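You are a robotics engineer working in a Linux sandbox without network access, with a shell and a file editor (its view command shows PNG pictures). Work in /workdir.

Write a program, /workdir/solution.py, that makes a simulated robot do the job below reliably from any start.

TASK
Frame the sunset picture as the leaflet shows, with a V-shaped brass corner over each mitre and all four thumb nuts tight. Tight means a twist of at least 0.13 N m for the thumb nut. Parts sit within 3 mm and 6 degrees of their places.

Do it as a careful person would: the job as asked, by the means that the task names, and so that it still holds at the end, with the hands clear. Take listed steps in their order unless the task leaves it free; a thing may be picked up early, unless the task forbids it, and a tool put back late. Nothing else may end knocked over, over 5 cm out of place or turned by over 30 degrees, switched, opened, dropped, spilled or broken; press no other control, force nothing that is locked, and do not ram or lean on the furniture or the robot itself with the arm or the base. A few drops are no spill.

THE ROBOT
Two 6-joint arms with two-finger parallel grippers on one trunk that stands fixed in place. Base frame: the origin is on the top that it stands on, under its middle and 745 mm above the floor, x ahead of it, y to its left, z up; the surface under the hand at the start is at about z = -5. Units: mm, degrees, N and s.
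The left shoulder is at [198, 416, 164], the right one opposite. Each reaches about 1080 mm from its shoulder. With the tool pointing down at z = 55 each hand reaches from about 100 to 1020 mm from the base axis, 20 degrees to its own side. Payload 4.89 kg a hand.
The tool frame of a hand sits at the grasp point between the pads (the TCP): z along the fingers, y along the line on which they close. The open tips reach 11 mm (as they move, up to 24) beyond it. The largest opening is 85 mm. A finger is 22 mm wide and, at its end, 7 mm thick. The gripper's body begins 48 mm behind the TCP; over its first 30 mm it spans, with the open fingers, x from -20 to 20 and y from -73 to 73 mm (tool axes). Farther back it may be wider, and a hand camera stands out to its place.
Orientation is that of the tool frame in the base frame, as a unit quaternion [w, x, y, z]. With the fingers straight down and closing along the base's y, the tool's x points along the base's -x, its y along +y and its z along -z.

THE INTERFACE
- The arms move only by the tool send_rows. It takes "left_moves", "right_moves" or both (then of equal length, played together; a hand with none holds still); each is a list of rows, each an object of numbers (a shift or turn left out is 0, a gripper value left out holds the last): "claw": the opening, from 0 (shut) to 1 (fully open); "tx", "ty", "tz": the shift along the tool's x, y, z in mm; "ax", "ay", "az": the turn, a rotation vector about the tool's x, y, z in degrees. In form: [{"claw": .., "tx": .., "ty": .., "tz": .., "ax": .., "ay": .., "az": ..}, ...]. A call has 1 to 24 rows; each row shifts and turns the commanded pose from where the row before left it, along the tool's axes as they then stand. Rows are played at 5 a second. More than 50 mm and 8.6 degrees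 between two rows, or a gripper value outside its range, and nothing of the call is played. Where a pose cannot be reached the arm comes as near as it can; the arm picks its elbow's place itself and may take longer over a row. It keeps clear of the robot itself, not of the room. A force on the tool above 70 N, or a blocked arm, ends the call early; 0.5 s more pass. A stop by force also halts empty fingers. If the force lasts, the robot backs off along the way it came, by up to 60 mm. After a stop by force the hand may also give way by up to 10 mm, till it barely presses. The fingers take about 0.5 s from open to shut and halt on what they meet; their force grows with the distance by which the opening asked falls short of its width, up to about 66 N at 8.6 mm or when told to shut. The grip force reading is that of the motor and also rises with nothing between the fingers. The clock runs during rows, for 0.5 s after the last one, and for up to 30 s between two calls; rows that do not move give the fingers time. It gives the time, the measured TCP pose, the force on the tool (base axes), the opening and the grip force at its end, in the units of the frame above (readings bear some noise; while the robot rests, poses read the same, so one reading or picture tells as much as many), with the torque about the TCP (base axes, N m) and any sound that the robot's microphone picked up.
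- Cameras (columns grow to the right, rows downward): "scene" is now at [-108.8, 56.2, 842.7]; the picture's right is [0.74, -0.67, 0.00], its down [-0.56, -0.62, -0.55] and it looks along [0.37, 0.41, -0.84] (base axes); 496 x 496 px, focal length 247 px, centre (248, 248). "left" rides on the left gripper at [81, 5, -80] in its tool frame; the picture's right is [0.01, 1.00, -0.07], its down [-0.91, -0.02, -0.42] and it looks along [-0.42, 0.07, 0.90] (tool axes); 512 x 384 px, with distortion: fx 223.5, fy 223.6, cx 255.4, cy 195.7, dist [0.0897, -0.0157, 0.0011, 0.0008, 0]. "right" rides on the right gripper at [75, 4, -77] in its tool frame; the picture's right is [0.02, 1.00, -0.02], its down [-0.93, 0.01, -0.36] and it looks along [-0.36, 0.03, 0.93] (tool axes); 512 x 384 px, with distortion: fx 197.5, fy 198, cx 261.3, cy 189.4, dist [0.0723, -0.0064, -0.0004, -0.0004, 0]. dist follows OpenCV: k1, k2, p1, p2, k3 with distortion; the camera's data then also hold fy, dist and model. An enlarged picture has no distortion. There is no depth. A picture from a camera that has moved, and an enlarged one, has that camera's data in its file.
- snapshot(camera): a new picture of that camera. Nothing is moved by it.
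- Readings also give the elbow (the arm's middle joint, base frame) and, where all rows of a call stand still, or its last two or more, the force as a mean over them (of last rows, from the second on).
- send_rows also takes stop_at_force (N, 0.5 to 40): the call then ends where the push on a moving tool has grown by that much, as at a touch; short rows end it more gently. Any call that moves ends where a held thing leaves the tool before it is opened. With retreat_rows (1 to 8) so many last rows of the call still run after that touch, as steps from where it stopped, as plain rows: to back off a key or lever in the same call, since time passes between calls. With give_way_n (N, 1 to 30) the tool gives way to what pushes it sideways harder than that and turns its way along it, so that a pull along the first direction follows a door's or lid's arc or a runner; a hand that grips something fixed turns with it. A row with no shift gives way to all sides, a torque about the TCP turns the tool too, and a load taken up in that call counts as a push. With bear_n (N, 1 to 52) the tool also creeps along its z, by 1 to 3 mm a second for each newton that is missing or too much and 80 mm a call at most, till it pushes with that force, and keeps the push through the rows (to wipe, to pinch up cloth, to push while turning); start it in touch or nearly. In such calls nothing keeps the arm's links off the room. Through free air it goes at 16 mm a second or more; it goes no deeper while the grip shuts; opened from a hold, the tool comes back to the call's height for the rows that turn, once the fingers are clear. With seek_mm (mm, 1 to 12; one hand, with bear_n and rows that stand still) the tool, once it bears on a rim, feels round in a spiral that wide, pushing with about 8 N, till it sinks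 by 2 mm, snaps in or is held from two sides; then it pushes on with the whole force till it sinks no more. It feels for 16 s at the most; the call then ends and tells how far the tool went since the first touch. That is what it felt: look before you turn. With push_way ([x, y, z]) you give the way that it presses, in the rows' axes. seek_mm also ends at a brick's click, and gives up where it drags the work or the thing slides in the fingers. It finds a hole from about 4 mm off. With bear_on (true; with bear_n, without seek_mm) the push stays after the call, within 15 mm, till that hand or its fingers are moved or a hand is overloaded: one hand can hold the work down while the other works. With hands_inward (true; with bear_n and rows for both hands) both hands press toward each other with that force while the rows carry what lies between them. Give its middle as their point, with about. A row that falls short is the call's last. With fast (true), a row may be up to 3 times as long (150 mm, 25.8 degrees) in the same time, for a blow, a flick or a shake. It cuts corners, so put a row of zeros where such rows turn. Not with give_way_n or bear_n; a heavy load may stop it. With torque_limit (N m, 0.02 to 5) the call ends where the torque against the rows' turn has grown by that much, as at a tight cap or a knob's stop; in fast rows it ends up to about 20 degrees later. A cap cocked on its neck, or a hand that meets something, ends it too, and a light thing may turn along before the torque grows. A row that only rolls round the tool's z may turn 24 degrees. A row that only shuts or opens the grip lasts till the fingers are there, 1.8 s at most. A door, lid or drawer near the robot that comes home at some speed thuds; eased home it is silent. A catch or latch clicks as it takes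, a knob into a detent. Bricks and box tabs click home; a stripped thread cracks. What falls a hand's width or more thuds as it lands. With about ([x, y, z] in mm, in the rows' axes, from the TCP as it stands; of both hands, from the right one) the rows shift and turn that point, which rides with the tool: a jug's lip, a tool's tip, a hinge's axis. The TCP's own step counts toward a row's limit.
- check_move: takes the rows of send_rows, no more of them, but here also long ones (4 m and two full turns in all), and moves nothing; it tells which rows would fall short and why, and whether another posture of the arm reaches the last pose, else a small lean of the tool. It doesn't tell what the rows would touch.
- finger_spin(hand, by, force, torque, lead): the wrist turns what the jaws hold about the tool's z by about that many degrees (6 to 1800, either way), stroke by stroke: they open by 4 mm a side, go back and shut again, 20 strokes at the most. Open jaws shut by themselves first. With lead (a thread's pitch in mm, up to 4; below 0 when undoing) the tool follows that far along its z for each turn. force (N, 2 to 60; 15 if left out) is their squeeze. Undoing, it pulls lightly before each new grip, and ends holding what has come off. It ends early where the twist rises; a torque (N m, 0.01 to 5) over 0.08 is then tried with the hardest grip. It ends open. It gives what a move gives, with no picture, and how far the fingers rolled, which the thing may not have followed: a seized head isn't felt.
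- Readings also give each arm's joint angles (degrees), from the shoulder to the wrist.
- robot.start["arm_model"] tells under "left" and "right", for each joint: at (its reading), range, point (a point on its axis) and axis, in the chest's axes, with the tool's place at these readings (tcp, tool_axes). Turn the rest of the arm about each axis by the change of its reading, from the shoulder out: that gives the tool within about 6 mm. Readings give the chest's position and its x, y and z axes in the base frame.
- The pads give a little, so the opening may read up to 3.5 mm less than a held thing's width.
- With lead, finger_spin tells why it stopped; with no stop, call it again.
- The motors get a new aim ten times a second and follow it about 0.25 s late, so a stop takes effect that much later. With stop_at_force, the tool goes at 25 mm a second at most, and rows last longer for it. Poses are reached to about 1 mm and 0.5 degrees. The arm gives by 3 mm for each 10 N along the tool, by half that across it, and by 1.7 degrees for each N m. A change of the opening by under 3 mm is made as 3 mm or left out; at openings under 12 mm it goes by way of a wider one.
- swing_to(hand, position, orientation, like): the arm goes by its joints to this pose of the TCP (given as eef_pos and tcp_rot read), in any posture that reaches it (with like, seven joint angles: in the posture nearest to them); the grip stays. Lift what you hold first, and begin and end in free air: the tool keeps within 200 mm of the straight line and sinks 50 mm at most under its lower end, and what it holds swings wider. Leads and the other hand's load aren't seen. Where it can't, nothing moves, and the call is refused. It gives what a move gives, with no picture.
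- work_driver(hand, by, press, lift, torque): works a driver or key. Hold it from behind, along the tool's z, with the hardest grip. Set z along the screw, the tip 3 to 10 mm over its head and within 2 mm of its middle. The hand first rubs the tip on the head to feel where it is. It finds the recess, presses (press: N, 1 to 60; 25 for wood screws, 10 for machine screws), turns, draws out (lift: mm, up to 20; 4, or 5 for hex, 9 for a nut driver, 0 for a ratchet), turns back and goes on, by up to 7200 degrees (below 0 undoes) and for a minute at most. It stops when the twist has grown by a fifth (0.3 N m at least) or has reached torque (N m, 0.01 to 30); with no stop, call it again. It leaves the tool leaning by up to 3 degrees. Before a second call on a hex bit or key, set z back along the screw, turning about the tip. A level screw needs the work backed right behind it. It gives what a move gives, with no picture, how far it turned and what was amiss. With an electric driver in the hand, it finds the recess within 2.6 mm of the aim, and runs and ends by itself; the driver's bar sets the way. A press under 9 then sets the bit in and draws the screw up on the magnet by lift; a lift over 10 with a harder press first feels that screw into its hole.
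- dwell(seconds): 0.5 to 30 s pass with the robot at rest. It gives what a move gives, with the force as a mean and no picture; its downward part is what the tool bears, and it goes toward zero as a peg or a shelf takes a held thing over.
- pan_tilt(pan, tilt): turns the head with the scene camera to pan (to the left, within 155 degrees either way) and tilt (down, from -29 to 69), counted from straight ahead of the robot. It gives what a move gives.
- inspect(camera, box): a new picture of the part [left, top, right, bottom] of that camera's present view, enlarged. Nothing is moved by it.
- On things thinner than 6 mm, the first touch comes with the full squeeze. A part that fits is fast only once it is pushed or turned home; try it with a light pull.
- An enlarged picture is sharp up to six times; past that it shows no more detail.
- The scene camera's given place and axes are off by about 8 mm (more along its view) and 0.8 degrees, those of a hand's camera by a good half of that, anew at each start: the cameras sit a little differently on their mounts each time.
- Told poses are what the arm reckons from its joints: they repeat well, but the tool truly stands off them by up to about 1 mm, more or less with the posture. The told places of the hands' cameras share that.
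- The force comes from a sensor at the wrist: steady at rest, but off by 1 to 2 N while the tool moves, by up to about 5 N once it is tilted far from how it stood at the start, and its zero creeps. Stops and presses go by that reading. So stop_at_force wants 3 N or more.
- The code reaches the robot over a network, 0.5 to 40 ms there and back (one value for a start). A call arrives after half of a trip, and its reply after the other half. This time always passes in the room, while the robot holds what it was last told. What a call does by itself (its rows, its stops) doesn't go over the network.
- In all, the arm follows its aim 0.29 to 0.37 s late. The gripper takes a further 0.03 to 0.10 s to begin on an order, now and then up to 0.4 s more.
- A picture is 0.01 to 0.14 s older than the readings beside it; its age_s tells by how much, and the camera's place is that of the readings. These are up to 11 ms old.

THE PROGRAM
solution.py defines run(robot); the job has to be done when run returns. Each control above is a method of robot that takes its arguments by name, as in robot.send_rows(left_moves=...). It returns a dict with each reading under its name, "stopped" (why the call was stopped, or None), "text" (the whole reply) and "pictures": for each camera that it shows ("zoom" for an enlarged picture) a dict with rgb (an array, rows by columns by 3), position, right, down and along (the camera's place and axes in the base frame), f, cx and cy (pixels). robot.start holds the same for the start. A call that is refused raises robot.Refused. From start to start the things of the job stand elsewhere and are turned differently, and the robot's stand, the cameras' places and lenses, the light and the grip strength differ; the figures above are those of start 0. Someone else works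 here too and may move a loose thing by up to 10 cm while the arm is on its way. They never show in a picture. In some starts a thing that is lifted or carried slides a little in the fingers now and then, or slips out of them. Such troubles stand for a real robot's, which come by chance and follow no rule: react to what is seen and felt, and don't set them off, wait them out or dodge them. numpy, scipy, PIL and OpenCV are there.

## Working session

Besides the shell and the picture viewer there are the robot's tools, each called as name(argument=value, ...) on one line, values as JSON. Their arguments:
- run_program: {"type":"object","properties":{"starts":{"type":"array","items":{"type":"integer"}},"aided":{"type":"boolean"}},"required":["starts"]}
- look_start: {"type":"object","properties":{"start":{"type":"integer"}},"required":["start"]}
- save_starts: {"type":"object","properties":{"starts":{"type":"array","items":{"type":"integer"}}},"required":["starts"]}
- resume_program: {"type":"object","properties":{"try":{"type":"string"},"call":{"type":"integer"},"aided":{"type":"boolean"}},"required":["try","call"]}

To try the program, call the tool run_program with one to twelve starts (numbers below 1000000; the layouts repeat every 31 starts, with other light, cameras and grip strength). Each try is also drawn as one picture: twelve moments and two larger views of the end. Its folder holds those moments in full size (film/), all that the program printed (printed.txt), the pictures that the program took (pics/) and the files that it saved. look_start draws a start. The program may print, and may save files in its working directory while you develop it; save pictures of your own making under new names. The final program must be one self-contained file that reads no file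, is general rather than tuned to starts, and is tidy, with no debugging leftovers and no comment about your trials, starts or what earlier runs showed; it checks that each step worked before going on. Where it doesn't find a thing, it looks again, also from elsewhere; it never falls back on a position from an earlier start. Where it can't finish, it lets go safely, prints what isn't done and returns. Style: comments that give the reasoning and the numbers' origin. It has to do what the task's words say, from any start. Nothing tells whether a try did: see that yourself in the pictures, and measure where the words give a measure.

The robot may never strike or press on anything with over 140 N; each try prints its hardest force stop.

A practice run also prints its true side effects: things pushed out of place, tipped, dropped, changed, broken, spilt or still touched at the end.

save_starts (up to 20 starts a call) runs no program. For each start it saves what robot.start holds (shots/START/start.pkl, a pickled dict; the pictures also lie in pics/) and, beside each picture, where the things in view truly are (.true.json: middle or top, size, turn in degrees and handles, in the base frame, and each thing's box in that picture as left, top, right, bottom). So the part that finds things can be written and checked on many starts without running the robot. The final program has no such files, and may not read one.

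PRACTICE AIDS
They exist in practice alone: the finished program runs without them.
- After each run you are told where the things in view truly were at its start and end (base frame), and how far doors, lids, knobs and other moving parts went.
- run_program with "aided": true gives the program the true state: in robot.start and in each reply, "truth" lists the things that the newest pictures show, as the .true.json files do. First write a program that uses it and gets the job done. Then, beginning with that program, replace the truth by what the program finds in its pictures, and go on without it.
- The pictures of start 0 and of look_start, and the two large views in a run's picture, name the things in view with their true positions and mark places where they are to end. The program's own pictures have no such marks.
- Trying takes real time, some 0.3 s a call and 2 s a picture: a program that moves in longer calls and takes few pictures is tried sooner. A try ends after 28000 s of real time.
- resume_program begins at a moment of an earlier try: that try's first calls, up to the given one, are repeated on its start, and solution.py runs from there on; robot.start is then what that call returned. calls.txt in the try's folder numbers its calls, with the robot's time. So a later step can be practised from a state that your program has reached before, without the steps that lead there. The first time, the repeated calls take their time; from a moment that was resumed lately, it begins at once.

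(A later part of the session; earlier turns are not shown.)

run_program(starts=[124,130,132,134,137,157,170,172,173,174,175,177], aided=true)

```text
start 124: the program ran to its end; ended at 477 s after 294 calls; force stops 0; side effects: none; picture: runs/035_start124/film.png
truly, at the start (base frame, mm): frame back panel middle [211.0, 660.0, 21.0], turned 88.0 degrees; sunset picture middle [259.0, 1066.0, 80.0], turned -178.0 degrees; black spacer middle [193.0, 929.0, 4.0], turned -80.0 degrees; cream window mount middle [367.0, 912.0, 9.0], turned -83.0 degrees; clear pane middle [257.0, 1113.0, 80.0], turned -178.0 degrees; long frame rail middle [309.0, 315.0, 7.0], turned -177.0 degrees; short frame rail middle [282.0, 366.0, 7.0], turned 6.0 degrees; long frame rail middle [316.0, 440.0, 7.0], turned 14.0 degrees; short frame rail middle [269.0, 488.0, 7.0], turned -174.0 degrees; brass corner middle [245.0, 212.0, 10.0], turned -75.0 degrees; brass corner middle [318.0, 231.0, 10.0], turned -74.0 degrees; brass corner middle [393.0, 258.0, 10.0], turned 91.0 degrees; brass corner middle [471.0, 276.0, 10.0], turned 104.0 degrees; thumb nut middle [436.0, 702.0, 2.0], turned 47.0 degrees; thumb nut middle [356.0, 710.0, 2.0], turned -148.0 degrees; thumb nut middle [340.0, 595.0, 2.0], turned -86.0 degrees
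truly, at the end (base frame, mm): frame back panel middle [211.0, 660.0, 21.0], turned 88.0 degrees; sunset picture middle [210.0, 660.0, 11.0], turned -92.0 degrees; black spacer middle [210.0, 661.0, 15.0], turned 88.0 degrees; cream window mount middle [211.0, 660.0, 19.0], turned 88.0 degrees; clear pane middle [210.0, 661.0, 22.0], turned 88.0 degrees; long frame rail middle [310.0, 330.0, 9.0], turned -178.0 degrees; short frame rail middle [282.0, 366.0, 7.0], turned 6.0 degrees; long frame rail middle [296.0, 657.0, 21.0], turned 88.0 degrees; short frame rail middle [269.0, 488.0, 7.0], turned -174.0 degrees; brass corner middle [245.0, 212.0, 10.0], turned -75.0 degrees; brass corner middle [318.0, 231.0, 10.0], turned -74.0 degrees; brass corner middle [393.0, 258.0, 10.0], turned 91.0 degrees; brass corner middle [471.0, 276.0, 10.0], turned 104.0 degrees; thumb nut middle [436.0, 702.0, 2.0], turned 47.0 degrees; thumb nut middle [356.0, 710.0, 2.0], turned -148.0 degrees; thumb nut middle [340.0, 595.0, 2.0], turned -86.0 degrees
truly, parts that move: light switch rocker turns from -7 (shut) to 7 (open) degrees: 7 at the start, 7 to 7 on the way, 7 at the end
[199] Trouble with a long rail: the left arm: stopped in row 5 (left hand): the held thing left the tool; the commanded pose is now the measured one.
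[250] Trouble with a long rail: the long rail cannot be brought to a seat.
[270] Trouble with a long rail: no long rail is in sight.
[289] Trouble with a long rail: no long rail is in sight.
[290] NOT DONE from step 8
end step 8 sim 478 real 608

start 130: the program ran to its end; ended at 937 s after 487 calls; force stops 0; side effects: none; picture: runs/035_start130/film.png
truly, at the start (base frame, mm): frame back panel middle [264.0, 324.0, 20.0], turned -82.0 degrees; sunset picture middle [283.0, 695.0, 73.0], turned 3.0 degrees; black spacer middle [227.0, 564.0, 11.0], turned -88.0 degrees; cream window mount middle [399.0, 559.0, 10.0], turned -76.0 degrees; clear pane middle [281.0, 737.0, 73.0], turned 3.0 degrees; long frame rail middle [258.0, 133.0, 7.0], turned -2.0 degrees; short frame rail middle [320.0, -71.0, 7.0], turned -172.0 degrees; long frame rail middle [288.0, 25.0, 7.0], turned 11.0 degrees; short frame rail middle [119.0, -31.0, 7.0], turned 117.0 degrees; brass corner middle [231.0, -138.0, 11.0], turned -89.0 degrees; brass corner middle [318.0, -137.0, 11.0], turned -83.0 degrees; brass corner middle [401.0, -134.0, 11.0], turned -84.0 degrees; brass corner middle [484.0, -135.0, 11.0], turned 80.0 degrees; thumb nut middle [453.0, 389.0, 4.0], turned -114.0 degrees; thumb nut middle [455.0, 201.0, 4.0], turned -111.0 degrees; thumb nut middle [483.0, 35.0, 4.0], turned -179.0 degrees
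truly, at the end (base frame, mm): frame back panel middle [264.0, 324.0, 20.0], turned -82.0 degrees; sunset picture middle [263.0, 323.0, 11.0], turned -82.0 degrees; cream window mount middle [264.0, 323.0, 18.0], turned -82.0 degrees; clear pane middle [263.0, 326.0, 28.0], turned -82.0 degrees; long frame rail middle [258.0, 133.0, 7.0], turned -2.0 degrees; short frame rail middle [320.0, -71.0, 7.0], turned -172.0 degrees; long frame rail middle [288.0, 25.0, 7.0], turned 11.0 degrees; short frame rail middle [119.0, -31.0, 7.0], turned 117.0 degrees; brass corner middle [231.0, -138.0, 11.0], turned -89.0 degrees; brass corner middle [318.0, -137.0, 11.0], turned -83.0 degrees; brass corner middle [401.0, -134.0, 11.0], turned -84.0 degrees; brass corner middle [484.0, -135.0, 11.0], turned 80.0 degrees; thumb nut middle [453.0, 389.0, 4.0], turned -114.0 degrees; thumb nut middle [455.0, 201.0, 4.0], turned -111.0 degrees; thumb nut middle [483.0, 35.0, 4.0], turned -179.0 degrees
truly, parts that move: light switch rocker turns from -7 (shut) to 7 (open) degrees: 7 at the start, 7 to 7 on the way, 7 at the end
[295] Trouble with the pane: the pane does not lie flat.
[388] Trouble with the pane: the pane does not lie flat.
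[481] Trouble with the pane: the pane does not lie flat.
[482] NOT DONE from step 6
end step 6 sim 937 real 1057

start 132: the program ran to its end; ended at 1492 s after 899 calls; force stops 0; side effects: none; picture: runs/035_start132/film.png
truly, at the start (base frame, mm): frame back panel middle [255.0, 203.0, 20.0], turned -6.0 degrees; sunset picture middle [294.0, 630.0, 77.0], turned -177.0 degrees; black spacer middle [248.0, 508.0, 9.0], turned -86.0 degrees; cream window mount middle [448.0, 502.0, 8.0], turned -82.0 degrees; clear pane middle [292.0, 675.0, 77.0], turned -177.0 degrees; long frame rail middle [335.0, -142.0, 6.0], turned 13.0 degrees; short frame rail middle [365.0, -4.0, 6.0], turned -176.0 degrees; long frame rail middle [377.0, -53.0, 6.0], turned 4.0 degrees; short frame rail middle [331.0, 58.0, 6.0], turned 16.0 degrees; brass corner middle [129.0, -244.0, 9.0], turned 118.0 degrees; brass corner middle [211.0, -236.0, 9.0], turned -80.0 degrees; brass corner middle [286.0, -226.0, 9.0], turned -82.0 degrees; brass corner middle [370.0, -213.0, 9.0], turned 122.0 degrees; thumb nut middle [465.0, 164.0, 2.0], turned -69.0 degrees; thumb nut middle [426.0, 276.0, 2.0], turned 138.0 degrees; thumb nut middle [500.0, 48.0, 2.0], turned 161.0 degrees
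truly, at the end (base frame, mm): frame back panel middle [250.0, 162.0, 20.0], turned 0.0 degrees; sunset picture middle [249.0, 162.0, 10.0], turned -180.0 degrees; cream window mount middle [249.0, 162.0, 18.0], turned 0.0 degrees; clear pane middle [249.0, 162.0, 21.0], turned -180.0 degrees; long frame rail middle [249.0, 243.0, 20.0], turned -180.0 degrees; short frame rail middle [143.0, 162.0, 20.0], turned -90.0 degrees; long frame rail middle [249.0, 80.0, 20.0], turned 0.0 degrees; short frame rail middle [356.0, 161.0, 20.0], turned 91.0 degrees; brass corner middle [164.0, 100.0, 33.0], turned 0.0 degrees; brass corner middle [335.0, 101.0, 33.0], turned 89.0 degrees; brass corner middle [164.0, 223.0, 33.0], turned -90.0 degrees; brass corner middle [335.0, 223.0, 33.0], turned 180.0 degrees; thumb nut middle [353.0, 84.0, 41.0], turned -97.0 degrees; thumb nut middle [353.0, 240.0, 41.0], turned 148.0 degrees; thumb nut middle [146.0, 83.0, 41.0], turned -47.0 degrees
truly, parts that move: door lever turns from 0 (shut) to 40 (open) degrees: -0 at the start, -0 to -0 on the way, -0 at the end; light switch rocker turns from -7 (shut) to 7 (open) degrees: 7 at the start, 7 to 7 on the way, 7 at the end
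[693] Trouble with a thumb nut: the nut has moved.
end step 19 sim 1492 real 2134

start 134: the program ran to its end; ended at 645 s after 362 calls; force stops 0; side effects: none; picture: runs/035_start134/film.png
truly, at the start (base frame, mm): frame back panel middle [284.0, 9.0, 23.0], turned -90.0 degrees; sunset picture middle [264.0, 431.0, 76.0], turned 2.0 degrees; black spacer middle [291.0, 292.0, 14.0], turned -93.0 degrees; cream window mount middle [466.0, 284.0, 13.0], turned -93.0 degrees; long frame rail middle [305.0, -145.0, 10.0], turned 10.0 degrees; short frame rail middle [39.0, -266.0, 10.0], turned -170.0 degrees; long frame rail middle [275.0, -314.0, 10.0], turned 7.0 degrees; short frame rail middle [291.0, -227.0, 10.0], turned 4.0 degrees; brass corner middle [307.0, -408.0, 13.0], turned 92.0 degrees; brass corner middle [378.0, -438.0, 13.0], turned 92.0 degrees; brass corner middle [450.0, -475.0, 13.0], turned -109.0 degrees; thumb nut middle [433.0, 95.0, 6.0], turned 12.0 degrees; thumb nut middle [436.0, -43.0, 6.0], turned -72.0 degrees; framing leaflet middle [591.0, -41.0, 129.0], turned -87.0 degrees; corner rest middle [343.0, -431.0, 5.0], turned -112.0 degrees; folded orange t-shirt middle [266.0, -676.0, 29.0]
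truly, at the end (base frame, mm): frame back panel middle [284.0, 8.0, 23.0], turned -90.0 degrees; sunset picture middle [283.0, 8.0, 14.0], turned -90.0 degrees; black spacer middle [283.0, 8.0, 17.0], turned -90.0 degrees; cream window mount middle [284.0, 8.0, 21.0], turned -90.0 degrees; clear pane middle [283.0, 9.0, 24.0], turned 91.0 degrees; long frame rail middle [207.0, 8.0, 23.0], turned -90.0 degrees; short frame rail middle [39.0, -266.0, 10.0], turned -170.0 degrees; long frame rail middle [305.0, -320.0, 10.0], turned 8.0 degrees; short frame rail middle [291.0, -227.0, 10.0], turned 4.0 degrees; brass corner middle [233.0, -386.0, 13.0], turned 62.0 degrees; brass corner middle [307.0, -408.0, 13.0], turned 92.0 degrees; brass corner middle [378.0, -438.0, 13.0], turned 92.0 degrees; brass corner middle [450.0, -475.0, 13.0], turned -109.0 degrees; thumb nut middle [433.0, 95.0, 6.0], turned 12.0 degrees; thumb nut middle [141.0, -8.0, 6.0], turned -18.0 degrees
truly, parts that move: door lever turns from 0 (shut) to 40 (open) degrees: -0 at the start, -0 to -0 on the way, -0 at the end; light switch rocker turns from -7 (shut) to 7 (open) degrees: 7 at the start, 7 to 7 on the way, 7 at the end
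[105] Trouble with the picture: the foot of the picture met something.
[312] Trouble with a long rail: the long rail does not go down.
[314] Trouble letting go: the left arm: stopped in row 15 (left hand): the held thing left the tool; the commanded pose is now the measured one.
[342] Trouble with a long rail: the long rail has moved.
[354] Trouble with a long rail: the fingers missed the long rail.
[357] NOT DONE from step 8
end step 8 sim 645 real 797

start 137: the program ran to its end; ended at 1714 s after 970 calls; force stops 0; side effects: none; picture: runs/035_start137/film.png
truly, at the start (base frame, mm): frame back panel middle [292.0, 380.0, 16.0], turned -93.0 degrees; sunset picture middle [312.0, 823.0, 72.0], turned -1.0 degrees; black spacer middle [312.0, 699.0, 6.0], turned -89.0 degrees; cream window mount middle [491.0, 662.0, 5.0], turned -105.0 degrees; clear pane middle [312.0, 867.0, 72.0], turned -1.0 degrees; long frame rail middle [330.0, 191.0, 3.0], turned 2.0 degrees; short frame rail middle [32.0, 218.0, 3.0], turned 81.0 degrees; long frame rail middle [353.0, 133.0, 3.0], turned 177.0 degrees; short frame rail middle [306.0, 90.0, 3.0], turned -6.0 degrees; brass corner middle [112.0, -9.0, 7.0], turned -94.0 degrees; brass corner middle [188.0, -10.0, 7.0], turned -93.0 degrees; brass corner middle [261.0, -9.0, 7.0], turned 66.0 degrees; brass corner middle [347.0, -10.0, 7.0], turned 63.0 degrees; thumb nut middle [476.0, 495.0, -1.0], turned -54.0 degrees; thumb nut middle [423.0, 462.0, -1.0], turned 115.0 degrees; thumb nut middle [485.0, 333.0, -1.0], turned 174.0 degrees
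truly, at the end (base frame, mm): frame back panel middle [331.0, 354.0, 16.0], turned -116.0 degrees; sunset picture middle [331.0, 354.0, 7.0], turned -116.0 degrees; cream window mount middle [332.0, 354.0, 15.0], turned 64.0 degrees; clear pane middle [331.0, 354.0, 18.0], turned -116.0 degrees; long frame rail middle [259.0, 389.0, 16.0], turned -116.0 degrees; short frame rail middle [285.0, 260.0, 16.0], turned -26.0 degrees; long frame rail middle [403.0, 318.0, 16.0], turned 64.0 degrees; short frame rail middle [377.0, 448.0, 16.0], turned 154.0 degrees; brass corner middle [315.0, 456.0, 29.0], turned -116.0 degrees; brass corner middle [241.0, 303.0, 29.0], turned -26.0 degrees; brass corner middle [422.0, 404.0, 29.0], turned 154.0 degrees; brass corner middle [347.0, 251.0, 29.0], turned 63.0 degrees; thumb nut middle [446.0, 411.0, 38.0], turned -71.0 degrees; thumb nut middle [307.0, 479.0, 38.0], turned -112.0 degrees; thumb nut middle [356.0, 228.0, 38.0], turned 158.0 degrees; thumb nut middle [434.0, 320.0, -1.0], turned 54.0 degrees
[243] Trouble with a long rail: the long rail does not go down.
[569] Trouble with a brass corner: the corner does not go down.
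[911] Trouble with a thumb nut: the nut cannot be brought to a seat.
[933] Trouble with a thumb nut: the nut cannot be brought to a seat.
[965] Trouble with a thumb nut: the nut is not where it seemed to be.
[966] NOT DONE from step 19
end step 19 sim 1714 real 2500

start 157: the program ran to its end; ended at 1355 s after 847 calls; force stops 0; side effects: none; picture: runs/035_start157/film.png
truly, at the start (base frame, mm): frame back panel middle [375.0, 185.0, 24.0], turned -91.0 degrees; sunset picture middle [371.0, 630.0, 83.0], turned -4.0 degrees; black spacer middle [484.0, 449.0, 13.0], turned 89.0 degrees; cream window mount middle [327.0, 433.0, 12.0], turned 90.0 degrees; long frame rail middle [146.0, -146.0, 10.0], turned 164.0 degrees; short frame rail middle [211.0, -76.0, 10.0], turned 157.0 degrees; long frame rail middle [419.0, -176.0, 10.0], turned -10.0 degrees; short frame rail middle [330.0, 25.0, 10.0], turned -180.0 degrees; brass corner middle [150.0, -219.0, 12.0], turned -104.0 degrees; brass corner middle [219.0, -239.0, 12.0], turned 88.0 degrees; brass corner middle [289.0, -268.0, 12.0], turned -112.0 degrees; brass corner middle [370.0, -297.0, 12.0], turned 92.0 degrees; thumb nut middle [387.0, -68.0, 6.0], turned 70.0 degrees; thumb nut middle [400.0, -110.0, 6.0], turned -124.0 degrees; thumb nut middle [504.0, -73.0, 6.0], turned 77.0 degrees; framing leaflet middle [636.0, 85.0, 128.0], turned -94.0 degrees
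truly, at the end (base frame, mm): frame back panel middle [383.0, 184.0, 24.0], turned -91.0 degrees; sunset picture middle [384.0, 184.0, 15.0], turned 89.0 degrees; cream window mount middle [384.0, 184.0, 23.0], turned 89.0 degrees; clear pane middle [384.0, 184.0, 26.0], turned -90.0 degrees; long frame rail middle [468.0, 183.0, 24.0], turned 90.0 degrees; short frame rail middle [385.0, 294.0, 24.0], turned 180.0 degrees; long frame rail middle [299.0, 184.0, 24.0], turned -90.0 degrees; short frame rail middle [383.0, 73.0, 24.0], turned -1.0 degrees; brass corner middle [446.0, 94.0, 38.0], turned 90.0 degrees; brass corner middle [447.0, 272.0, 38.0], turned 179.0 degrees; brass corner middle [320.0, 94.0, 38.0], turned 0.0 degrees; brass corner middle [321.0, 273.0, 38.0], turned -90.0 degrees; thumb nut middle [464.0, 76.0, 47.0], turned -102.0 degrees; thumb nut middle [301.0, 77.0, 47.0], turned -170.0 degrees; thumb nut middle [466.0, 290.0, 47.0], turned -101.0 degrees
end step 19 sim 1355 real 2144

start 170: the program ran to its end; ended at 1503 s after 967 calls; force stops 0; side effects: none; picture: runs/035_start170/film.png
truly, at the start (base frame, mm): frame back panel middle [317.0, 144.0, 13.0], turned -10.0 degrees; sunset picture middle [391.0, 504.0, 66.0], turned -6.0 degrees; black spacer middle [282.0, 388.0, 2.0], turned -96.0 degrees; cream window mount middle [460.0, 370.0, 3.0], turned -102.0 degrees; clear pane middle [396.0, 546.0, 66.0], turned -6.0 degrees; long frame rail middle [553.0, -280.0, 0.0], turned 7.0 degrees; short frame rail middle [225.0, -162.0, 0.0], turned -4.0 degrees; long frame rail middle [330.0, -205.0, 0.0], turned -171.0 degrees; short frame rail middle [202.0, -6.0, 0.0], turned 6.0 degrees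; brass corner middle [282.0, -330.0, 3.0], turned -95.0 degrees; brass corner middle [364.0, -345.0, 3.0], turned -118.0 degrees; brass corner middle [451.0, -358.0, 3.0], turned -93.0 degrees; brass corner middle [534.0, -363.0, 3.0], turned 108.0 degrees; thumb nut middle [469.0, 215.0, -4.0], turned -119.0 degrees; thumb nut middle [474.0, 25.0, -4.0], turned -13.0 degrees; thumb nut middle [387.0, -55.0, -4.0], turned -34.0 degrees
truly, at the end (base frame, mm): frame back panel middle [320.0, 151.0, 13.0], turned -14.0 degrees; sunset picture middle [320.0, 152.0, 4.0], turned 166.0 degrees; cream window mount middle [320.0, 152.0, 11.0], turned -14.0 degrees; clear pane middle [320.0, 152.0, 14.0], turned -14.0 degrees; long frame rail middle [338.0, 225.0, 13.0], turned 166.0 degrees; short frame rail middle [416.0, 127.0, 13.0], turned 76.0 degrees; long frame rail middle [301.0, 77.0, 13.0], turned -14.0 degrees; short frame rail middle [224.0, 176.0, 13.0], turned -104.0 degrees; brass corner middle [228.0, 116.0, 25.0], turned -14.0 degrees; brass corner middle [384.0, 77.0, 25.0], turned 76.0 degrees; brass corner middle [256.0, 226.0, 25.0], turned -104.0 degrees; brass corner middle [411.0, 187.0, 25.0], turned 166.0 degrees; thumb nut middle [396.0, 57.0, 33.0], turned 129.0 degrees; thumb nut middle [244.0, 246.0, 33.0], turned -72.0 degrees; thumb nut middle [209.0, 104.0, 33.0], turned 179.0 degrees; thumb nut middle [431.0, 199.0, 33.0], turned -16.0 degrees
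truly, parts that move: light switch rocker turns from -7 (shut) to 7 (open) degrees: 7 at the start, 7 to 7 on the way, 7 at the end
[229] Trouble with a long rail: the left arm finds no clear way to [325. 102.  92.].
[415] Trouble with a brass corner: the corner is not where it seemed to be.
[420] Trouble with a brass corner: the corner is not where it seemed to be.
[545] Trouble with a brass corner: the corner does not go down.
end step 19 sim 1503 real 2341

start 172: the program ran to its end; ended at 537 s after 276 calls; force stops 0; side effects: none; picture: runs/035_start172/film.png
truly, at the start (base frame, mm): frame back panel middle [313.0, 172.0, 16.0], turned 177.0 degrees; sunset picture middle [291.0, 562.0, 70.0], turned -180.0 degrees; black spacer middle [225.0, 409.0, 5.0], turned -82.0 degrees; cream window mount middle [403.0, 405.0, 7.0], turned -88.0 degrees; long frame rail middle [237.0, -35.0, 4.0], turned 7.0 degrees; short frame rail middle [174.0, -164.0, 4.0], turned 13.0 degrees; long frame rail middle [310.0, -91.0, 4.0], turned 11.0 degrees; short frame rail middle [289.0, -202.0, 4.0], turned 5.0 degrees; brass corner middle [126.0, -273.0, 7.0], turned -76.0 degrees; brass corner middle [204.0, -270.0, 7.0], turned -90.0 degrees; brass corner middle [286.0, -267.0, 7.0], turned -81.0 degrees; brass corner middle [362.0, -267.0, 7.0], turned -81.0 degrees; thumb nut middle [370.0, -15.0, 0.0], turned 164.0 degrees; thumb nut middle [448.0, 51.0, 0.0], turned 3.0 degrees; thumb nut middle [431.0, 12.0, 0.0], turned 79.0 degrees; thumb nut middle [436.0, -165.0, 0.0], turned 36.0 degrees
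truly, at the end (base frame, mm): frame back panel middle [339.0, 100.0, 16.0], turned -150.0 degrees; sunset picture middle [339.0, 100.0, 8.0], turned -150.0 degrees; black spacer middle [231.0, 406.0, 4.0], turned -83.0 degrees; cream window mount middle [413.0, 409.0, 7.0], turned -88.0 degrees; long frame rail middle [237.0, -38.0, 4.0], turned 6.0 degrees; short frame rail middle [174.0, -164.0, 4.0], turned 13.0 degrees; long frame rail middle [310.0, -91.0, 4.0], turned 11.0 degrees; short frame rail middle [289.0, -202.0, 4.0], turned 5.0 degrees; brass corner middle [126.0, -273.0, 7.0], turned -76.0 degrees; brass corner middle [204.0, -270.0, 7.0], turned -90.0 degrees; brass corner middle [286.0, -267.0, 7.0], turned -81.0 degrees; brass corner middle [362.0, -267.0, 7.0], turned -81.0 degrees; thumb nut middle [370.0, -15.0, 0.0], turned 164.0 degrees; thumb nut middle [449.0, 50.0, 0.0], turned 3.0 degrees; thumb nut middle [431.0, 12.0, 0.0], turned 79.0 degrees; thumb nut middle [436.0, -165.0, 0.0], turned 36.0 degrees
[152] Trouble with the spacer: the spacer has shifted in the fingers.
[207] Trouble with the spacer: the spacer does not go down.
[264] Trouble with the spacer: the spacer does not go down.
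[270] NOT DONE from step 4
end step 4 sim 537 real 660

start 173: the program ran to its end; ended at 378 s after 188 calls; force stops 2, the hardest at 75 N; side effects: fr picture on the floor; picture: runs/035_start173/film.png
truly, at the start (base frame, mm): frame back panel middle [309.0, 67.0, 25.0], turned -90.0 degrees; sunset picture middle [354.0, 475.0, 86.0], turned 178.0 degrees; black spacer middle [297.0, 340.0, 15.0], turned -89.0 degrees; cream window mount middle [488.0, 318.0, 14.0], turned -95.0 degrees; long frame rail middle [346.0, -119.0, 11.0], turned 3.0 degrees; short frame rail middle [323.0, -184.0, 11.0], turned 178.0 degrees; long frame rail middle [311.0, -232.0, 11.0], turned 179.0 degrees; short frame rail middle [321.0, -304.0, 11.0], turned 1.0 degrees; brass corner middle [301.0, -381.0, 13.0], turned 101.0 degrees; brass corner middle [379.0, -382.0, 13.0], turned 124.0 degrees; brass corner middle [465.0, -393.0, 13.0], turned -93.0 degrees; thumb nut middle [458.0, 83.0, 7.0], turned 132.0 degrees; thumb nut middle [490.0, 161.0, 7.0], turned -12.0 degrees; thumb nut middle [499.0, 24.0, 7.0], turned 150.0 degrees; framing leaflet middle [624.0, -111.0, 135.0], turned -95.0 degrees; corner rest middle [343.0, -389.0, 5.0], turned -92.0 degrees
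truly, at the end (base frame, mm): frame back panel middle [309.0, 67.0, 25.0], turned -90.0 degrees; black spacer middle [297.0, 340.0, 15.0], turned -89.0 degrees; cream window mount middle [488.0, 318.0, 14.0], turned -95.0 degrees; clear pane middle [291.0, 71.0, 70.0], turned -88.0 degrees; long frame rail middle [346.0, -119.0, 11.0], turned 3.0 degrees; short frame rail middle [323.0, -184.0, 11.0], turned 178.0 degrees; long frame rail middle [311.0, -232.0, 11.0], turned 179.0 degrees; short frame rail middle [321.0, -304.0, 11.0], turned 1.0 degrees; brass corner middle [219.0, -383.0, 13.0], turned -85.0 degrees; brass corner middle [301.0, -381.0, 13.0], turned 101.0 degrees; brass corner middle [379.0, -382.0, 13.0], turned 124.0 degrees; brass corner middle [465.0, -393.0, 13.0], turned -93.0 degrees; thumb nut middle [458.0, 83.0, 7.0], turned 132.0 degrees; thumb nut middle [490.0, 161.0, 7.0], turned -12.0 degrees; thumb nut middle [159.0, 115.0, 7.0], turned -177.0 degrees
truly, parts that move: light switch rocker turns from -7 (shut) to 7 (open) degrees: 7 at the start, 7 to 7 on the way, 7 at the end
[107] Trouble with the picture: the foot of the picture met something.
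[111] Trouble letting go: the left arm ended 8 mm and 0 degrees off its aim.
[114] Trouble letting go: the left arm: stopped in row 1 (left hand): the force on the tool passed its limit at 75 N (the readings are from after the stop);
[156] Trouble with the picture: the left arm: stopped in row 8 (left hand): the force on the tool passed its limit at 72 N (the readings are from after the 
[183] Trouble with the picture: the picture is not where it seemed to be.
[184] NOT DONE from step 2
end step 2 sim 378 real 553

start 174: the program ran to its end; ended at 344 s after 164 calls; force stops 0; side effects: none; picture: runs/035_start174/film.png
truly, at the start (base frame, mm): frame back panel middle [300.0, 128.0, 19.0], turned -75.0 degrees; black spacer middle [240.0, 402.0, 3.0], turned -83.0 degrees; cream window mount middle [410.0, 401.0, 7.0], turned -82.0 degrees; long frame rail middle [347.0, -43.0, 6.0], turned 19.0 degrees; short frame rail middle [328.0, -118.0, 6.0], turned -161.0 degrees; long frame rail middle [347.0, -173.0, 6.0], turned -169.0 degrees; short frame rail middle [119.0, -8.0, 6.0], turned 94.0 degrees; brass corner middle [247.0, -317.0, 8.0], turned -82.0 degrees; brass corner middle [333.0, -303.0, 8.0], turned 111.0 degrees; brass corner middle [417.0, -285.0, 8.0], turned 134.0 degrees; brass corner middle [494.0, -276.0, 8.0], turned 118.0 degrees; thumb nut middle [437.0, 107.0, 1.0], turned 44.0 degrees; thumb nut middle [557.0, -230.0, 1.0], turned -61.0 degrees; thumb nut middle [480.0, 96.0, 1.0], turned 76.0 degrees; framing leaflet middle [633.0, 84.0, 126.0], turned -85.0 degrees; light switch rocker middle [687.0, 443.0, 447.0], turned to 7.0 degrees (shut -7.0, open 7.0)
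truly, at the end (base frame, mm): frame back panel middle [300.0, 128.0, 19.0], turned -75.0 degrees; sunset picture middle [271.0, 538.0, 99.0], turned 7.0 degrees; black spacer middle [240.0, 402.0, 3.0], turned -83.0 degrees; cream window mount middle [410.0, 401.0, 7.0], turned -82.0 degrees; long frame rail middle [347.0, -43.0, 6.0], turned 19.0 degrees; short frame rail middle [328.0, -118.0, 6.0], turned -161.0 degrees; long frame rail middle [347.0, -173.0, 6.0], turned -169.0 degrees; short frame rail middle [119.0, -8.0, 6.0], turned 94.0 degrees; brass corner middle [417.0, -285.0, 8.0], turned 134.0 degrees; thumb nut middle [437.0, 107.0, 1.0], turned 44.0 degrees; thumb nut middle [480.0, 96.0, 1.0], turned 76.0 degrees; light switch rocker middle [687.0, 443.0, 447.0], turned to 7.0 degrees (shut -7.0, open 7.0)
truly, parts that move: light switch rocker turns from -7 (shut) to 7 (open) degrees: 7 at the start, 7 to 7 on the way, 7 at the end
[107] Trouble with the picture: the foot of the picture met something.
[144] Trouble with the picture: the fingers missed the picture.
[156] Trouble with the picture: the fingers missed the picture.
[159] NOT DONE from step 2
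end step 2 sim 344 real 446

start 175: the program ran to its end; ended at 1256 s after 805 calls; force stops 0; side effects: none; picture: runs/035_start175/film.png
truly, at the start (base frame, mm): frame back panel middle [332.0, 183.0, 19.0], turned 168.0 degrees; sunset picture middle [385.0, 623.0, 75.0], turned -4.0 degrees; black spacer middle [257.0, 471.0, 9.0], turned -101.0 degrees; cream window mount middle [416.0, 440.0, 8.0], turned -101.0 degrees; clear pane middle [382.0, 579.0, 75.0], turned -4.0 degrees; long frame rail middle [228.0, 33.0, 6.0], turned -30.0 degrees; short frame rail middle [309.0, -68.0, 6.0], turned -9.0 degrees; long frame rail middle [298.0, -172.0, 6.0], turned -4.0 degrees; short frame rail middle [265.0, -119.0, 6.0], turned 3.0 degrees; brass corner middle [131.0, -216.0, 9.0], turned 81.0 degrees; brass corner middle [213.0, -217.0, 9.0], turned 72.0 degrees; brass corner middle [292.0, -229.0, 9.0], turned 88.0 degrees; brass corner middle [378.0, -235.0, 9.0], turned 102.0 degrees; thumb nut middle [498.0, 246.0, 1.0], turned -34.0 degrees; thumb nut middle [427.0, 14.0, 1.0], turned 91.0 degrees; thumb nut middle [515.0, 107.0, 1.0], turned 96.0 degrees
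truly, at the end (base frame, mm): frame back panel middle [332.0, 182.0, 19.0], turned 168.0 degrees; sunset picture middle [332.0, 182.0, 10.0], turned 168.0 degrees; cream window mount middle [332.0, 182.0, 18.0], turned 168.0 degrees; clear pane middle [332.0, 182.0, 20.0], turned -12.0 degrees; long frame rail middle [315.0, 103.0, 19.0], turned -12.0 degrees; short frame rail middle [229.0, 204.0, 19.0], turned -102.0 degrees; long frame rail middle [350.0, 261.0, 19.0], turned 168.0 degrees; short frame rail middle [435.0, 160.0, 19.0], turned 78.0 degrees; brass corner middle [236.0, 141.0, 32.0], turned -12.0 degrees; brass corner middle [428.0, 223.0, 32.0], turned 168.0 degrees; brass corner middle [261.0, 259.0, 32.0], turned -102.0 degrees; brass corner middle [402.0, 105.0, 32.0], turned 78.0 degrees; thumb nut middle [216.0, 128.0, 40.0], turned 133.0 degrees; thumb nut middle [449.0, 237.0, 40.0], turned -56.0 degrees; thumb nut middle [416.0, 85.0, 40.0], turned -112.0 degrees; thumb nut middle [248.0, 280.0, 40.0], turned 104.0 degrees
end step 19 sim 1256 real 1873

start 177: the program ran to its end; ended at 463 s after 256 calls; force stops 0; side effects: none; picture: runs/035_start177/film.png
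truly, at the start (base frame, mm): frame back panel middle [280.0, 15.0, 16.0], turned -179.0 degrees; sunset picture middle [257.0, 512.0, 75.0], turned 6.0 degrees; black spacer middle [422.0, 334.0, 0.0], turned -89.0 degrees; cream window mount middle [222.0, 320.0, 5.0], turned -86.0 degrees; long frame rail middle [327.0, -125.0, 2.0], turned 4.0 degrees; short frame rail middle [46.0, -231.0, 2.0], turned 112.0 degrees; long frame rail middle [350.0, -180.0, 2.0], turned -1.0 degrees; short frame rail middle [338.0, -293.0, 2.0], turned 3.0 degrees; brass corner middle [370.0, -393.0, 5.0], turned 106.0 degrees; brass corner middle [451.0, -370.0, 5.0], turned 110.0 degrees; brass corner middle [531.0, -339.0, 5.0], turned 95.0 degrees; brass corner middle [606.0, -320.0, 5.0], turned -70.0 degrees; thumb nut middle [480.0, -136.0, -2.0], turned -96.0 degrees; thumb nut middle [468.0, -306.0, -2.0], turned 7.0 degrees; framing leaflet middle [630.0, -57.0, 122.0], turned -87.0 degrees; corner rest middle [492.0, -356.0, -3.0], turned -72.0 degrees
truly, at the end (base frame, mm): frame back panel middle [276.0, 16.0, 16.0], turned 179.0 degrees; sunset picture middle [277.0, 16.0, 7.0], turned 179.0 degrees; black spacer middle [277.0, 15.0, 11.0], turned -1.0 degrees; cream window mount middle [283.0, 16.0, 24.0], turned -1.0 degrees; long frame rail middle [327.0, -125.0, 2.0], turned 4.0 degrees; short frame rail middle [46.0, -231.0, 2.0], turned 112.0 degrees; long frame rail middle [350.0, -180.0, 2.0], turned -1.0 degrees; short frame rail middle [338.0, -293.0, 2.0], turned 3.0 degrees; brass corner middle [370.0, -393.0, 5.0], turned 106.0 degrees; brass corner middle [451.0, -370.0, 5.0], turned 110.0 degrees; brass corner middle [531.0, -339.0, 5.0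], turned 95.0 degrees; brass corner middle [606.0, -320.0, 5.0], turned -70.0 degrees; thumb nut middle [387.0, 199.0, -2.0], turned -132.0 degrees; thumb nut middle [431.0, -55.0, -2.0], turned 30.0 degrees; thumb nut middle [480.0, -136.0, -2.0], turned -96.0 degrees; thumb nut middle [468.0, -306.0, -2.0], turned 7.0 degrees
truly, parts that move: door lever turns from 0 (shut) to 40 (open) degrees: -0 at the start, -0 to -0 on the way, -0 at the end
[177] Trouble with the window mount: the mount has shifted in the fingers.
[181] Trouble letting go: the left arm: stopped in row 3 (left hand): the held thing left the tool; the commanded pose is now the measured one.
[229] Trouble with the window mount: the mount does not go down.
[230] Trouble letting go: the left arm: stopped in row 2 (left hand): the held thing left the tool; the commanded pose is now the measured one.
[251] Trouble with the window mount: no mount is in sight.
[252] NOT DONE from step 5
end step 5 sim 463 real 594
```

```bash
cd /workdir
cat dev/devlib.py; cat dev/tr.py dev/pp.py dev/slips.py; python3 dev/slips.py 035; for s in 124 130 132 134 137 157 170 172 173 174 175 177; do echo == $s; grep -E "plans|peaks|foot short|touch (picture|pane)" runs/035_start$s/log.txt | cut -c1-130 | head -8; done
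```

```text
import pickle, os, time, traceback, builtins
np.set_printoptions(suppress=True, precision=2, linewidth=200)
TRACE = []; CALLS = [0]; TRUTH = {}; DEBUG = []; START = [None]; NOW = [0]; LOG = []; T0 = time.time()
def log(*a):
    LOG.append(' '.join([f'[{CALLS[0]} {NOW[0]:.0f}s]'] + [str(round(float(x), 2) if isinstance(x, (float, np.floating)) else x) for x in a]))
    if LOGFILE: open('log.txt', 'a').write(LOG[-1] + '\n')
LOGFILE = False
_call = Cell.call
def call(self, name, **kw):
    CALLS[0] += 1
    r = _call(self, name, **kw); NOW[0] = r.get('time', NOW[0])
    if r.get('truth'): TRUTH['now'] = r['truth']
    TRACE.append(dict(call=CALLS[0], name=name, args=kw, **{k: v for k, v in r.items() if k != 'pictures'}))
    for line in r.get('text', '').split('\n'):
        if any(w in line.lower() for w in ('sound', 'heard', 'left the', 'slid', 'short', 'thud', 'crack', 'click')): log('   TEXT', line[:200])
    return r
Cell.call = call
def P(pose): return np.r_[pose[:3, 3], yaw_of(pose), tilt_of(pose)].round(1)
def save(cell, name):
    part = lambda p: {k: v for k, v in p.__dict__.items() if not k.startswith('nominal')}
    state = dict(cell={k: v for k, v in cell.__dict__.items() if k not in ('parts', 'left', 'right', 'panel', 'robot', 'working', 'readings')}, parts=[part(p) for p in cell.parts], panel=part(cell.panel) if cell.panel else None,
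                 readings={k: v for k, v in cell.readings.items() if k not in ('pictures', 'truth')}, working=cell.working.name,
                 arms={a.name: {k: v for k, v in a.__dict__.items() if k not in ('cell', 'chain')} for a in (cell.left, cell.right)}, calls=CALLS[0], start=START[0])
    pickle.dump(state, open(f'state_{name}.pkl', 'wb'))
def load(robot, path):
    state = pickle.load(open(path, 'rb'))
    class Fake: start = state['start']
    cell = Cell(Fake); cell.robot = robot; START[0] = state['start']
    cell.__dict__.update(state['cell']); cell.readings.update(state['readings']); cell.readings.update(robot and robot.start or {}); cell.working = getattr(cell, state['working'])
    def part(d):
        p = Part(d['kind'], d['pose'], d['scale']); p.__dict__.update(d); return p
    cell.parts = [part(d) for d in state['parts']]; cell.panel = part(state['panel']) if state['panel'] else None
    for a in (cell.left, cell.right): a.__dict__.update(state['arms'][a.name])
    CALLS[0] = state['calls']
    return cell
NAMES = {'frame back panel': 'panel', 'sunset picture': 'picture', 'black spacer': 'spacer', 'cream window mount': 'mount', 'clear pane': 'pane',
         'long frame rail': 'long rail', 'short frame rail': 'short rail', 'brass corner': 'corner', 'thumb nut': 'nut'}
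def truth_pose(t, s):
    k = NAMES[t['name']]; T = lying(*t['centre'], t['yaw'])
    if k == 'panel': return T @ shift(z=(13 - 24.25) * s)
    if k in ('picture', 'pane') and t['tilt'] > 45: return T @ turn('x', 90) @ shift(z=-1.5 * s)
    if k in THICKNESS: return T @ shift(z=-THICKNESS[k] / 2 * s)
    if k in RAIL_HALF: return T @ turn('z', 180) @ shift(0, -3 * s, -11 * s)
    if k == 'corner': return T @ turn('z', 180) @ shift(17.5 * s, 17.5 * s, -2 * s)
    return T @ shift(z=-6.75 * s)
def from_truth(cell, things):
    s = [t for t in things if t['name'] == 'frame back panel'][0]['size'][0] / 238
    cell.scale = s
    for t in things:
        if t['name'] in NAMES:
            p = Part(NAMES[t['name']], truth_pose(t, s), s)
            if p.kind == 'panel': cell.panel = p
            else: cell.parts.append(p)
        if t['name'] == 'framing leaflet': cell.leaflet = lying(*t['centre'][:2], t['foot_top_z'][0], t['yaw'] + 90) @ shift(-t['size'][1] / 2)
FITS = []; PICS = []
def pack(p): return dict({k: v for k, v in p.__dict__.items() if k not in ('clear', 'grain')}, rgb=cv2.imencode('.jpg', p.rgb.astype(np.uint8), [cv2.IMWRITE_JPEG_QUALITY, 97, cv2.IMWRITE_JPEG_SAMPLING_FACTOR, cv2.IMWRITE_JPEG_SAMPLING_FACTOR_444])[1])
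def unpack(d):
    p = Picture.__new__(Picture); p.__dict__.update(d); p.rgb = cv2.imdecode(d['rgb'], 1).astype(np.float32); return p
_fit_pose = fit_pose
def fit_pose(pictures, outline, pose, spread, reaches=(4, 2, 1), frame=None, hidden=(), tolerance=0.7):
    r = _fit_pose(pictures, outline, pose, spread, reaches, frame, hidden, tolerance)
    if LOGFILE: FITS.append(dict(call=CALLS[0], pictures=[pack(p) for p in pictures], outline=outline.columns(), pose=pose, spread=spread, reaches=reaches, frame=frame, hidden=hidden, tolerance=tolerance, result=r))
    return r
_init = Picture.__init__
def init(self, *a, **k):
    _init(self, *a, **k); self.call = CALLS[0]; self.truth = TRUTH.get('now')
    if LOGFILE: PICS.append(self)
Picture.__init__ = init
def dump():
    pickle.dump(TRACE, open('trace.pkl', 'wb'))
    pickle.dump(dict(fits=FITS, debug=DEBUG), open('fits.pkl', 'wb')); pickle.dump([pack(p) for p in PICS], open('pics.pkl', 'wb'))
#!/usr/bin/env python3
# dev/tr.py run lo hi [thing]: calls with readings
import sys, pickle, glob, numpy as np
T = pickle.load(open(glob.glob(f'/workdir/runs/{sys.argv[1]}')[0] + '/trace.pkl', 'rb'))
for t in T:
    if int(sys.argv[2]) <= t['call'] <= int(sys.argv[3]) and t['name'] == 'send_rows':
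        h = 'left' if 'left_moves' in t['args'] else 'right'; rows = t['args'][h + '_moves']
        near = sorted([x for x in t.get('truth') or [] if len(sys.argv) > 4 and sys.argv[4] in x['name']], key=lambda x: np.linalg.norm(np.subtract(x['centre'], t[h + '_eef_pos'])))[:1]
        extra = np.round(t[h + '_joint angles']).astype(int).tolist() if sys.argv[-1] == 'j' else [(np.int_(x['centre']).tolist(), int(x['yaw']), x['tilt']) for x in near]
        print(t['call'], h[0], len(rows), *[f'{k[:6]}={v}' for k, v in t['args'].items() if 'moves' not in k], t[h + '_eef_pos'], 'F', t[h + '_force'], 'o', t[h + '_opening'], t[h + '_grip_force'], extra or '', (t['stopped'] or '').replace('stopped in ', '').replace(f' ({h} hand)', '')[:45])
#!/usr/bin/env python3
# dev/pp.py run call call ... [-c cols] [-s scale]: montage of the program's pictures (nearest at or after call) -> dev/m.png ; 'l' lists
import sys, pickle, cv2, numpy as np
a = sys.argv[1:]; cols, sc = 3, 1.0
if '-c' in a: i = a.index('-c'); cols = int(a[i+1]); del a[i:i+2]
if '-s' in a: i = a.index('-s'); sc = float(a[i+1]); del a[i:i+2]
import glob
run = glob.glob(f'/workdir/runs/{a[0]}')[0]
pics = pickle.load(open(run + '/pics.pkl', 'rb'))
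if a[1] == 'l': print([p['call'] for p in pics]); sys.exit()
if a[1] == 't':
    last = {}
    for p in pics:
        now = sorted((tuple(np.round(t['centre']).astype(int).tolist()), round(t['yaw']), round(t['tilt'])) for t in p['truth'] or [] if a[2] in t['name'])
        if (len(a) < 4 or int(a[3]) <= p['call'] <= int(a[4])) and now and now != last: print(p['call'], now)
        last = now
    sys.exit()
sel = []
for c in a[1:]:
    if '-' in c[1:]: lo, hi = map(int, c.split('-')); sel += [p for p in pics if lo <= p['call'] <= hi]
    elif int(c) < 0: sel.append(pics[int(c)])
    else: sel.append(min(pics, key=lambda p: abs(p['call'] - int(c))))
ims = []
for p in sel:
    im = cv2.imdecode(p['rgb'], 1)[..., ::-1].copy(); im = cv2.resize(im, (int(512*sc), int(384*sc)), interpolation=cv2.INTER_AREA if sc < 1 else cv2.INTER_CUBIC)
    cv2.putText(im, str(p['call']), (3, 14), 0, .5, (0, 255, 255), 1); ims.append(im)
cols = min(cols, len(ims))
while len(ims) % cols: ims.append(ims[0]*0)
cv2.imwrite('/workdir/dev/m.png', np.vstack([np.hstack(ims[i:i+cols]) for i in range(0, len(ims), cols)]))
import pickle, glob, sys, numpy as np
for run in sorted(glob.glob(f'/workdir/runs/{sys.argv[1]}*')):
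    try: T = pickle.load(open(run + '/trace.pkl', 'rb'))
    except Exception: continue
    L = open(run + '/log.txt').read().split('\n'); g = None
    for l in L:
        if not l.startswith('['): continue
        c = int(l[1:].split()[0]); w = l.split('] ', 1)[1]
        if w.startswith('grip '): g = (c, w)
        if g and ('Trouble' in w) and any(k in w for k in ('left the tool', 'slipped', 'shifted', 'foot of')):
            rows = [t for t in T if g[0] <= t['call'] <= c and t['name'] == 'send_rows']; h = 'left' if 'left_moves' in rows[0]['args'] else 'right'
            print(run.split('/')[-1], g, w[-60:]); print('    ', [(t['call'], round(t['time'] - rows[0]['time'], 1), int(np.linalg.norm(np.subtract(t[h + '_eef_pos'], rows[0][h + '_eef_pos'])[:2])), int(t[h + '_eef_pos'][2] - rows[0][h + '_eef_pos'][2]), t[h + '_opening'], int(t[h + '_grip_force'])) for t in rows[1:5]])
035_start124 (198, 'grip long rail 27.3 27.24') g left the tool; the commanded pose is now the measured one.
     [(199, 1.8, 0, 40, 0.0, 37)]
035_start134 (97, 'grip picture 2.9 2.83') ble with the picture: the foot of the picture met something.
     [(98, 1.6, 0, 39, 2.9, 26), (99, 5.5, 431, 50, 2.9, 26), (100, 6.4, 431, 50, 2.9, 26), (103, 8.3, 451, 25, 2.9, 26)]
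035_start134 (296, 'grip long rail 24.4 24.53') g left the tool; the commanded pose is now the measured one.
     [(297, 1.7, 0, 40, 24.4, 32), (298, 5.4, 309, 64, 24.4, 31), (299, 6.2, 309, 64, 24.4, 31), (301, 8.1, 334, 64, 24.4, 31)]
035_start172 (135, 'grip spacer 11.2 11.28') uble with the spacer: the spacer has shifted in the fingers.
     [(136, 1.7, 0, 39, 11.2, 17), (137, 6.1, 181, 51, 11.5, 17), (138, 7.0, 181, 51, 11.5, 17), (140, 8.8, 156, 51, 11.5, 17)]
035_start173 (98, 'grip picture 3.3 3.22') ble with the picture: the foot of the picture met something.
     [(99, 1.6, 0, 39, 3.3, 69), (100, 7.8, 234, 193, 3.3, 70), (101, 12.7, 424, 51, 3.3, 69), (102, 13.5, 424, 51, 3.3, 69)]
035_start174 (98, 'grip picture 3.1 3.08') ble with the picture: the foot of the picture met something.
     [(99, 1.7, 0, 40, 3.1, 28), (100, 7.8, 489, 52, 3.1, 28), (101, 8.7, 489, 52, 3.1, 27), (104, 10.7, 485, 24, 3.1, 28)]
035_start177 (168, 'grip mount 24.0 23.82') with the window mount: the mount has shifted in the fingers.
     [(169, 1.7, 0, 39, 24.0, 27), (170, 7.5, 170, 100, 24.0, 28), (171, 11.8, 267, 57, 24.0, 28), (172, 12.7, 267, 58, 24.0, 28)]
035_start177 (168, 'grip mount 24.0 23.82') g left the tool; the commanded pose is now the measured one.
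     [(169, 1.7, 0, 39, 24.0, 27), (170, 7.5, 170, 100, 24.0, 28), (171, 11.8, 267, 57, 24.0, 28), (172, 12.7, 267, 58, 24.0, 28)]
035_start177 (215, 'grip mount 24.0 23.82') g left the tool; the commanded pose is now the measured one.
     [(216, 1.7, 0, 38, 24.0, 28), (217, 5.3, 236, 56, 24.0, 28), (218, 6.2, 236, 56, 24.0, 28), (220, 7.5, 211, 56, 24.0, 28)]
== 124
[62 102s] plans [(16, 1, 0, -1), (15, 1, 0, 1), (13, -1, 0, 1)]
[70 118s] peaks [61.5] [57.81] 3.75 57.81
[74 126s] foot short 0.33
[85 150s] touch picture [0.26 0.16]
[163 275s] plans [(16, 1, 0, -1), (16, 1, 0, -1), (15, 1, 0, 1)]
[171 289s] peaks [50.   59.25] [22.75 29.09] 2.7 29.09
[175 296s] foot short 3.82
[186 320s] touch pane [-0.26 -0.26]
== 130
[95 194s] plans [(15, -1, 0, 1), (15, 1, 0, 1), (12, 1, 15, -1)]
[103 211s] peaks [59.75] [52.19] 2.87 52.19
[106 218s] foot short 0.45
[114 235s] touch picture [0.37]
[186 338s] plans [(15, 1, 0, 1), (15, -1, 0, 1), (15, -1, 0, 1)]
[194 353s] peaks [63.] [41.55] 2.81 41.55
[198 361s] foot short 5.13
[209 384s] touch pane [7.78 3.78]
== 132
[94 174s] plans [(16, 1, 0, -1), (15, -1, 0, 1), (15, 1, 0, 1)]
[102 186s] peaks [59.] [71.49] 1.87 71.49
[105 193s] foot short 0.35
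[116 217s] touch picture [-0.02  0.08]
[188 335s] plans [(16, 1, 0, -1), (16, 1, 0, -1), (15, -1, 0, 1)]
[196 348s] peaks [48.  58.5] [17.12 38.34] 2.4 38.34
[199 355s] foot short -0.43
[210 378s] touch pane [-0.51 -0.31]
== 134
[93 168s] plans [(16, 1, 0, -1), (14, 1, 0, 1), (12, 1, 15, -1)]
[102 188s] peaks [65.] [43.31] 6.2 43.31
[105 194s] foot short 9.52
[133 255s] plans [(16, 1, 0, -1), (14, 1, 0, 1), (12, 1, 15, -1)]
[141 272s] peaks [58.75] [39.72] 5.46 39.72
[145 280s] foot short 0.97
[156 305s] touch picture [ 0.13 -0.07]
[231 415s] plans [(17, -1, 0, -1), (17, 1, 0, -1), (15, -1, 0, 1)]
== 137
[97 197s] plans [(15, 1, 0, 1), (15, -1, 0, 1), (10, -1, 15, 1)]
[105 210s] peaks [39.25 64.25] [10.9  25.02] 4.42 25.02
[109 218s] foot short 7.73
[117 235s] touch picture [0.27]
[192 347s] plans [(15, 1, 0, 1), (15, -1, 0, 1), (15, -1, 0, 1)]
[200 362s] peaks [44.25 59.75] [16.99 34.51] 2.19 34.51
[203 369s] foot short 1.06
[211 386s] touch pane [-0.19]
== 157
[94 171s] plans [(11, -1, 15, -1), (9, -1, 15, 1), (8, -1, 25, -1)]
[103 190s] peaks [59.25] [30.17] 3.24 30.17
[106 197s] foot short 0.46
[117 221s] touch picture [-0.27 -0.17]
[190 335s] plans [(12, -1, 15, -1), (12, -1, 15, -1), (10, -1, 15, 1)]
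[198 350s] peaks [34.75 58.25] [19.11 36.5 ] 2.47 36.5
[203 360s] foot short -0.14
[214 384s] touch pane [-0.62 -0.62]
== 170
[96 173s] plans [(17, 1, 0, -1), (16, -1, 0, -1), (15, 1, 0, 1)]
[105 193s] peaks [59.] [48.37] 1.44 48.37
[108 200s] foot short 0.31
[119 223s] touch picture [0.17 0.17]
[195 338s] plans [(17, 1, 0, -1), (17, 1, 0, -1), (17, -1, 0, -1)]
[203 350s] peaks [36.75 57.75] [15.44 32.82] 1.51 32.82
[206 357s] foot short 0.48
[217 380s] touch pane [-0.02 -0.12]
== 172
[94 189s] plans [(17, 1, 0, -1), (15, -1, 0, 1), (15, 1, 0, 1)]
[102 202s] peaks [56.75] [39.64] 2.25 39.64
[105 209s] foot short -0.12
[116 233s] touch picture [-0.67 -0.57]
== 173
[95 163s] plans [(17, -1, 0, -1), (17, 1, 0, -1), (17, -1, 0, -1)]
[104 186s] peaks [61.25] [46.92] 2.07 46.92
[107 192s] foot short 13.19
[141 282s] plans [(17, -1, 0, -1), (17, 1, 0, -1), (17, -1, 0, -1)]
[150 301s] peaks [47.   62.25] [ 9.48 17.35] 2.39 17.35
[154 309s] foot short 3.7
== 174
[95 184s] plans [(17, 1, 0, -1), (17, 1, 0, -1), (17, -1, 0, -1)]
[103 202s] peaks [66.75] [35.71] 7.35 35.71
[107 210s] foot short 9.59
[141 292s] plans [(17, 1, 0, -1), (17, 1, 0, -1), (15, 1, 0, 1)]
[153 316s] plans [(17, 1, 0, -1), (17, 1, 0, -1), (15, 1, 0, 1)]
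== 175
[95 176s] plans [(17, 1, 0, -1), (17, -1, 0, -1), (15, 1, 0, 1)]
[104 194s] peaks [58.25] [46.77] 2.65 46.77
[108 202s] foot short 0.28
[119 226s] touch picture [0.13 0.03]
[193 343s] plans [(17, -1, 0, -1), (17, 1, 0, -1), (17, -1, 0, -1)]
[201 356s] peaks [45.5  58.25] [19.21 35.81] 2.6 35.81
[204 363s] foot short -0.82
[215 387s] touch pane [-0.58 -0.48]
== 177
[94 168s] plans [(11, 1, 15, -1), (10, 1, 0, -1), (9, 1, 15, 1)]
[103 190s] peaks [60.25] [37.65] 2.06 37.65
[107 199s] foot short -0.05
[118 223s] touch picture [-0.37 -0.37]
```

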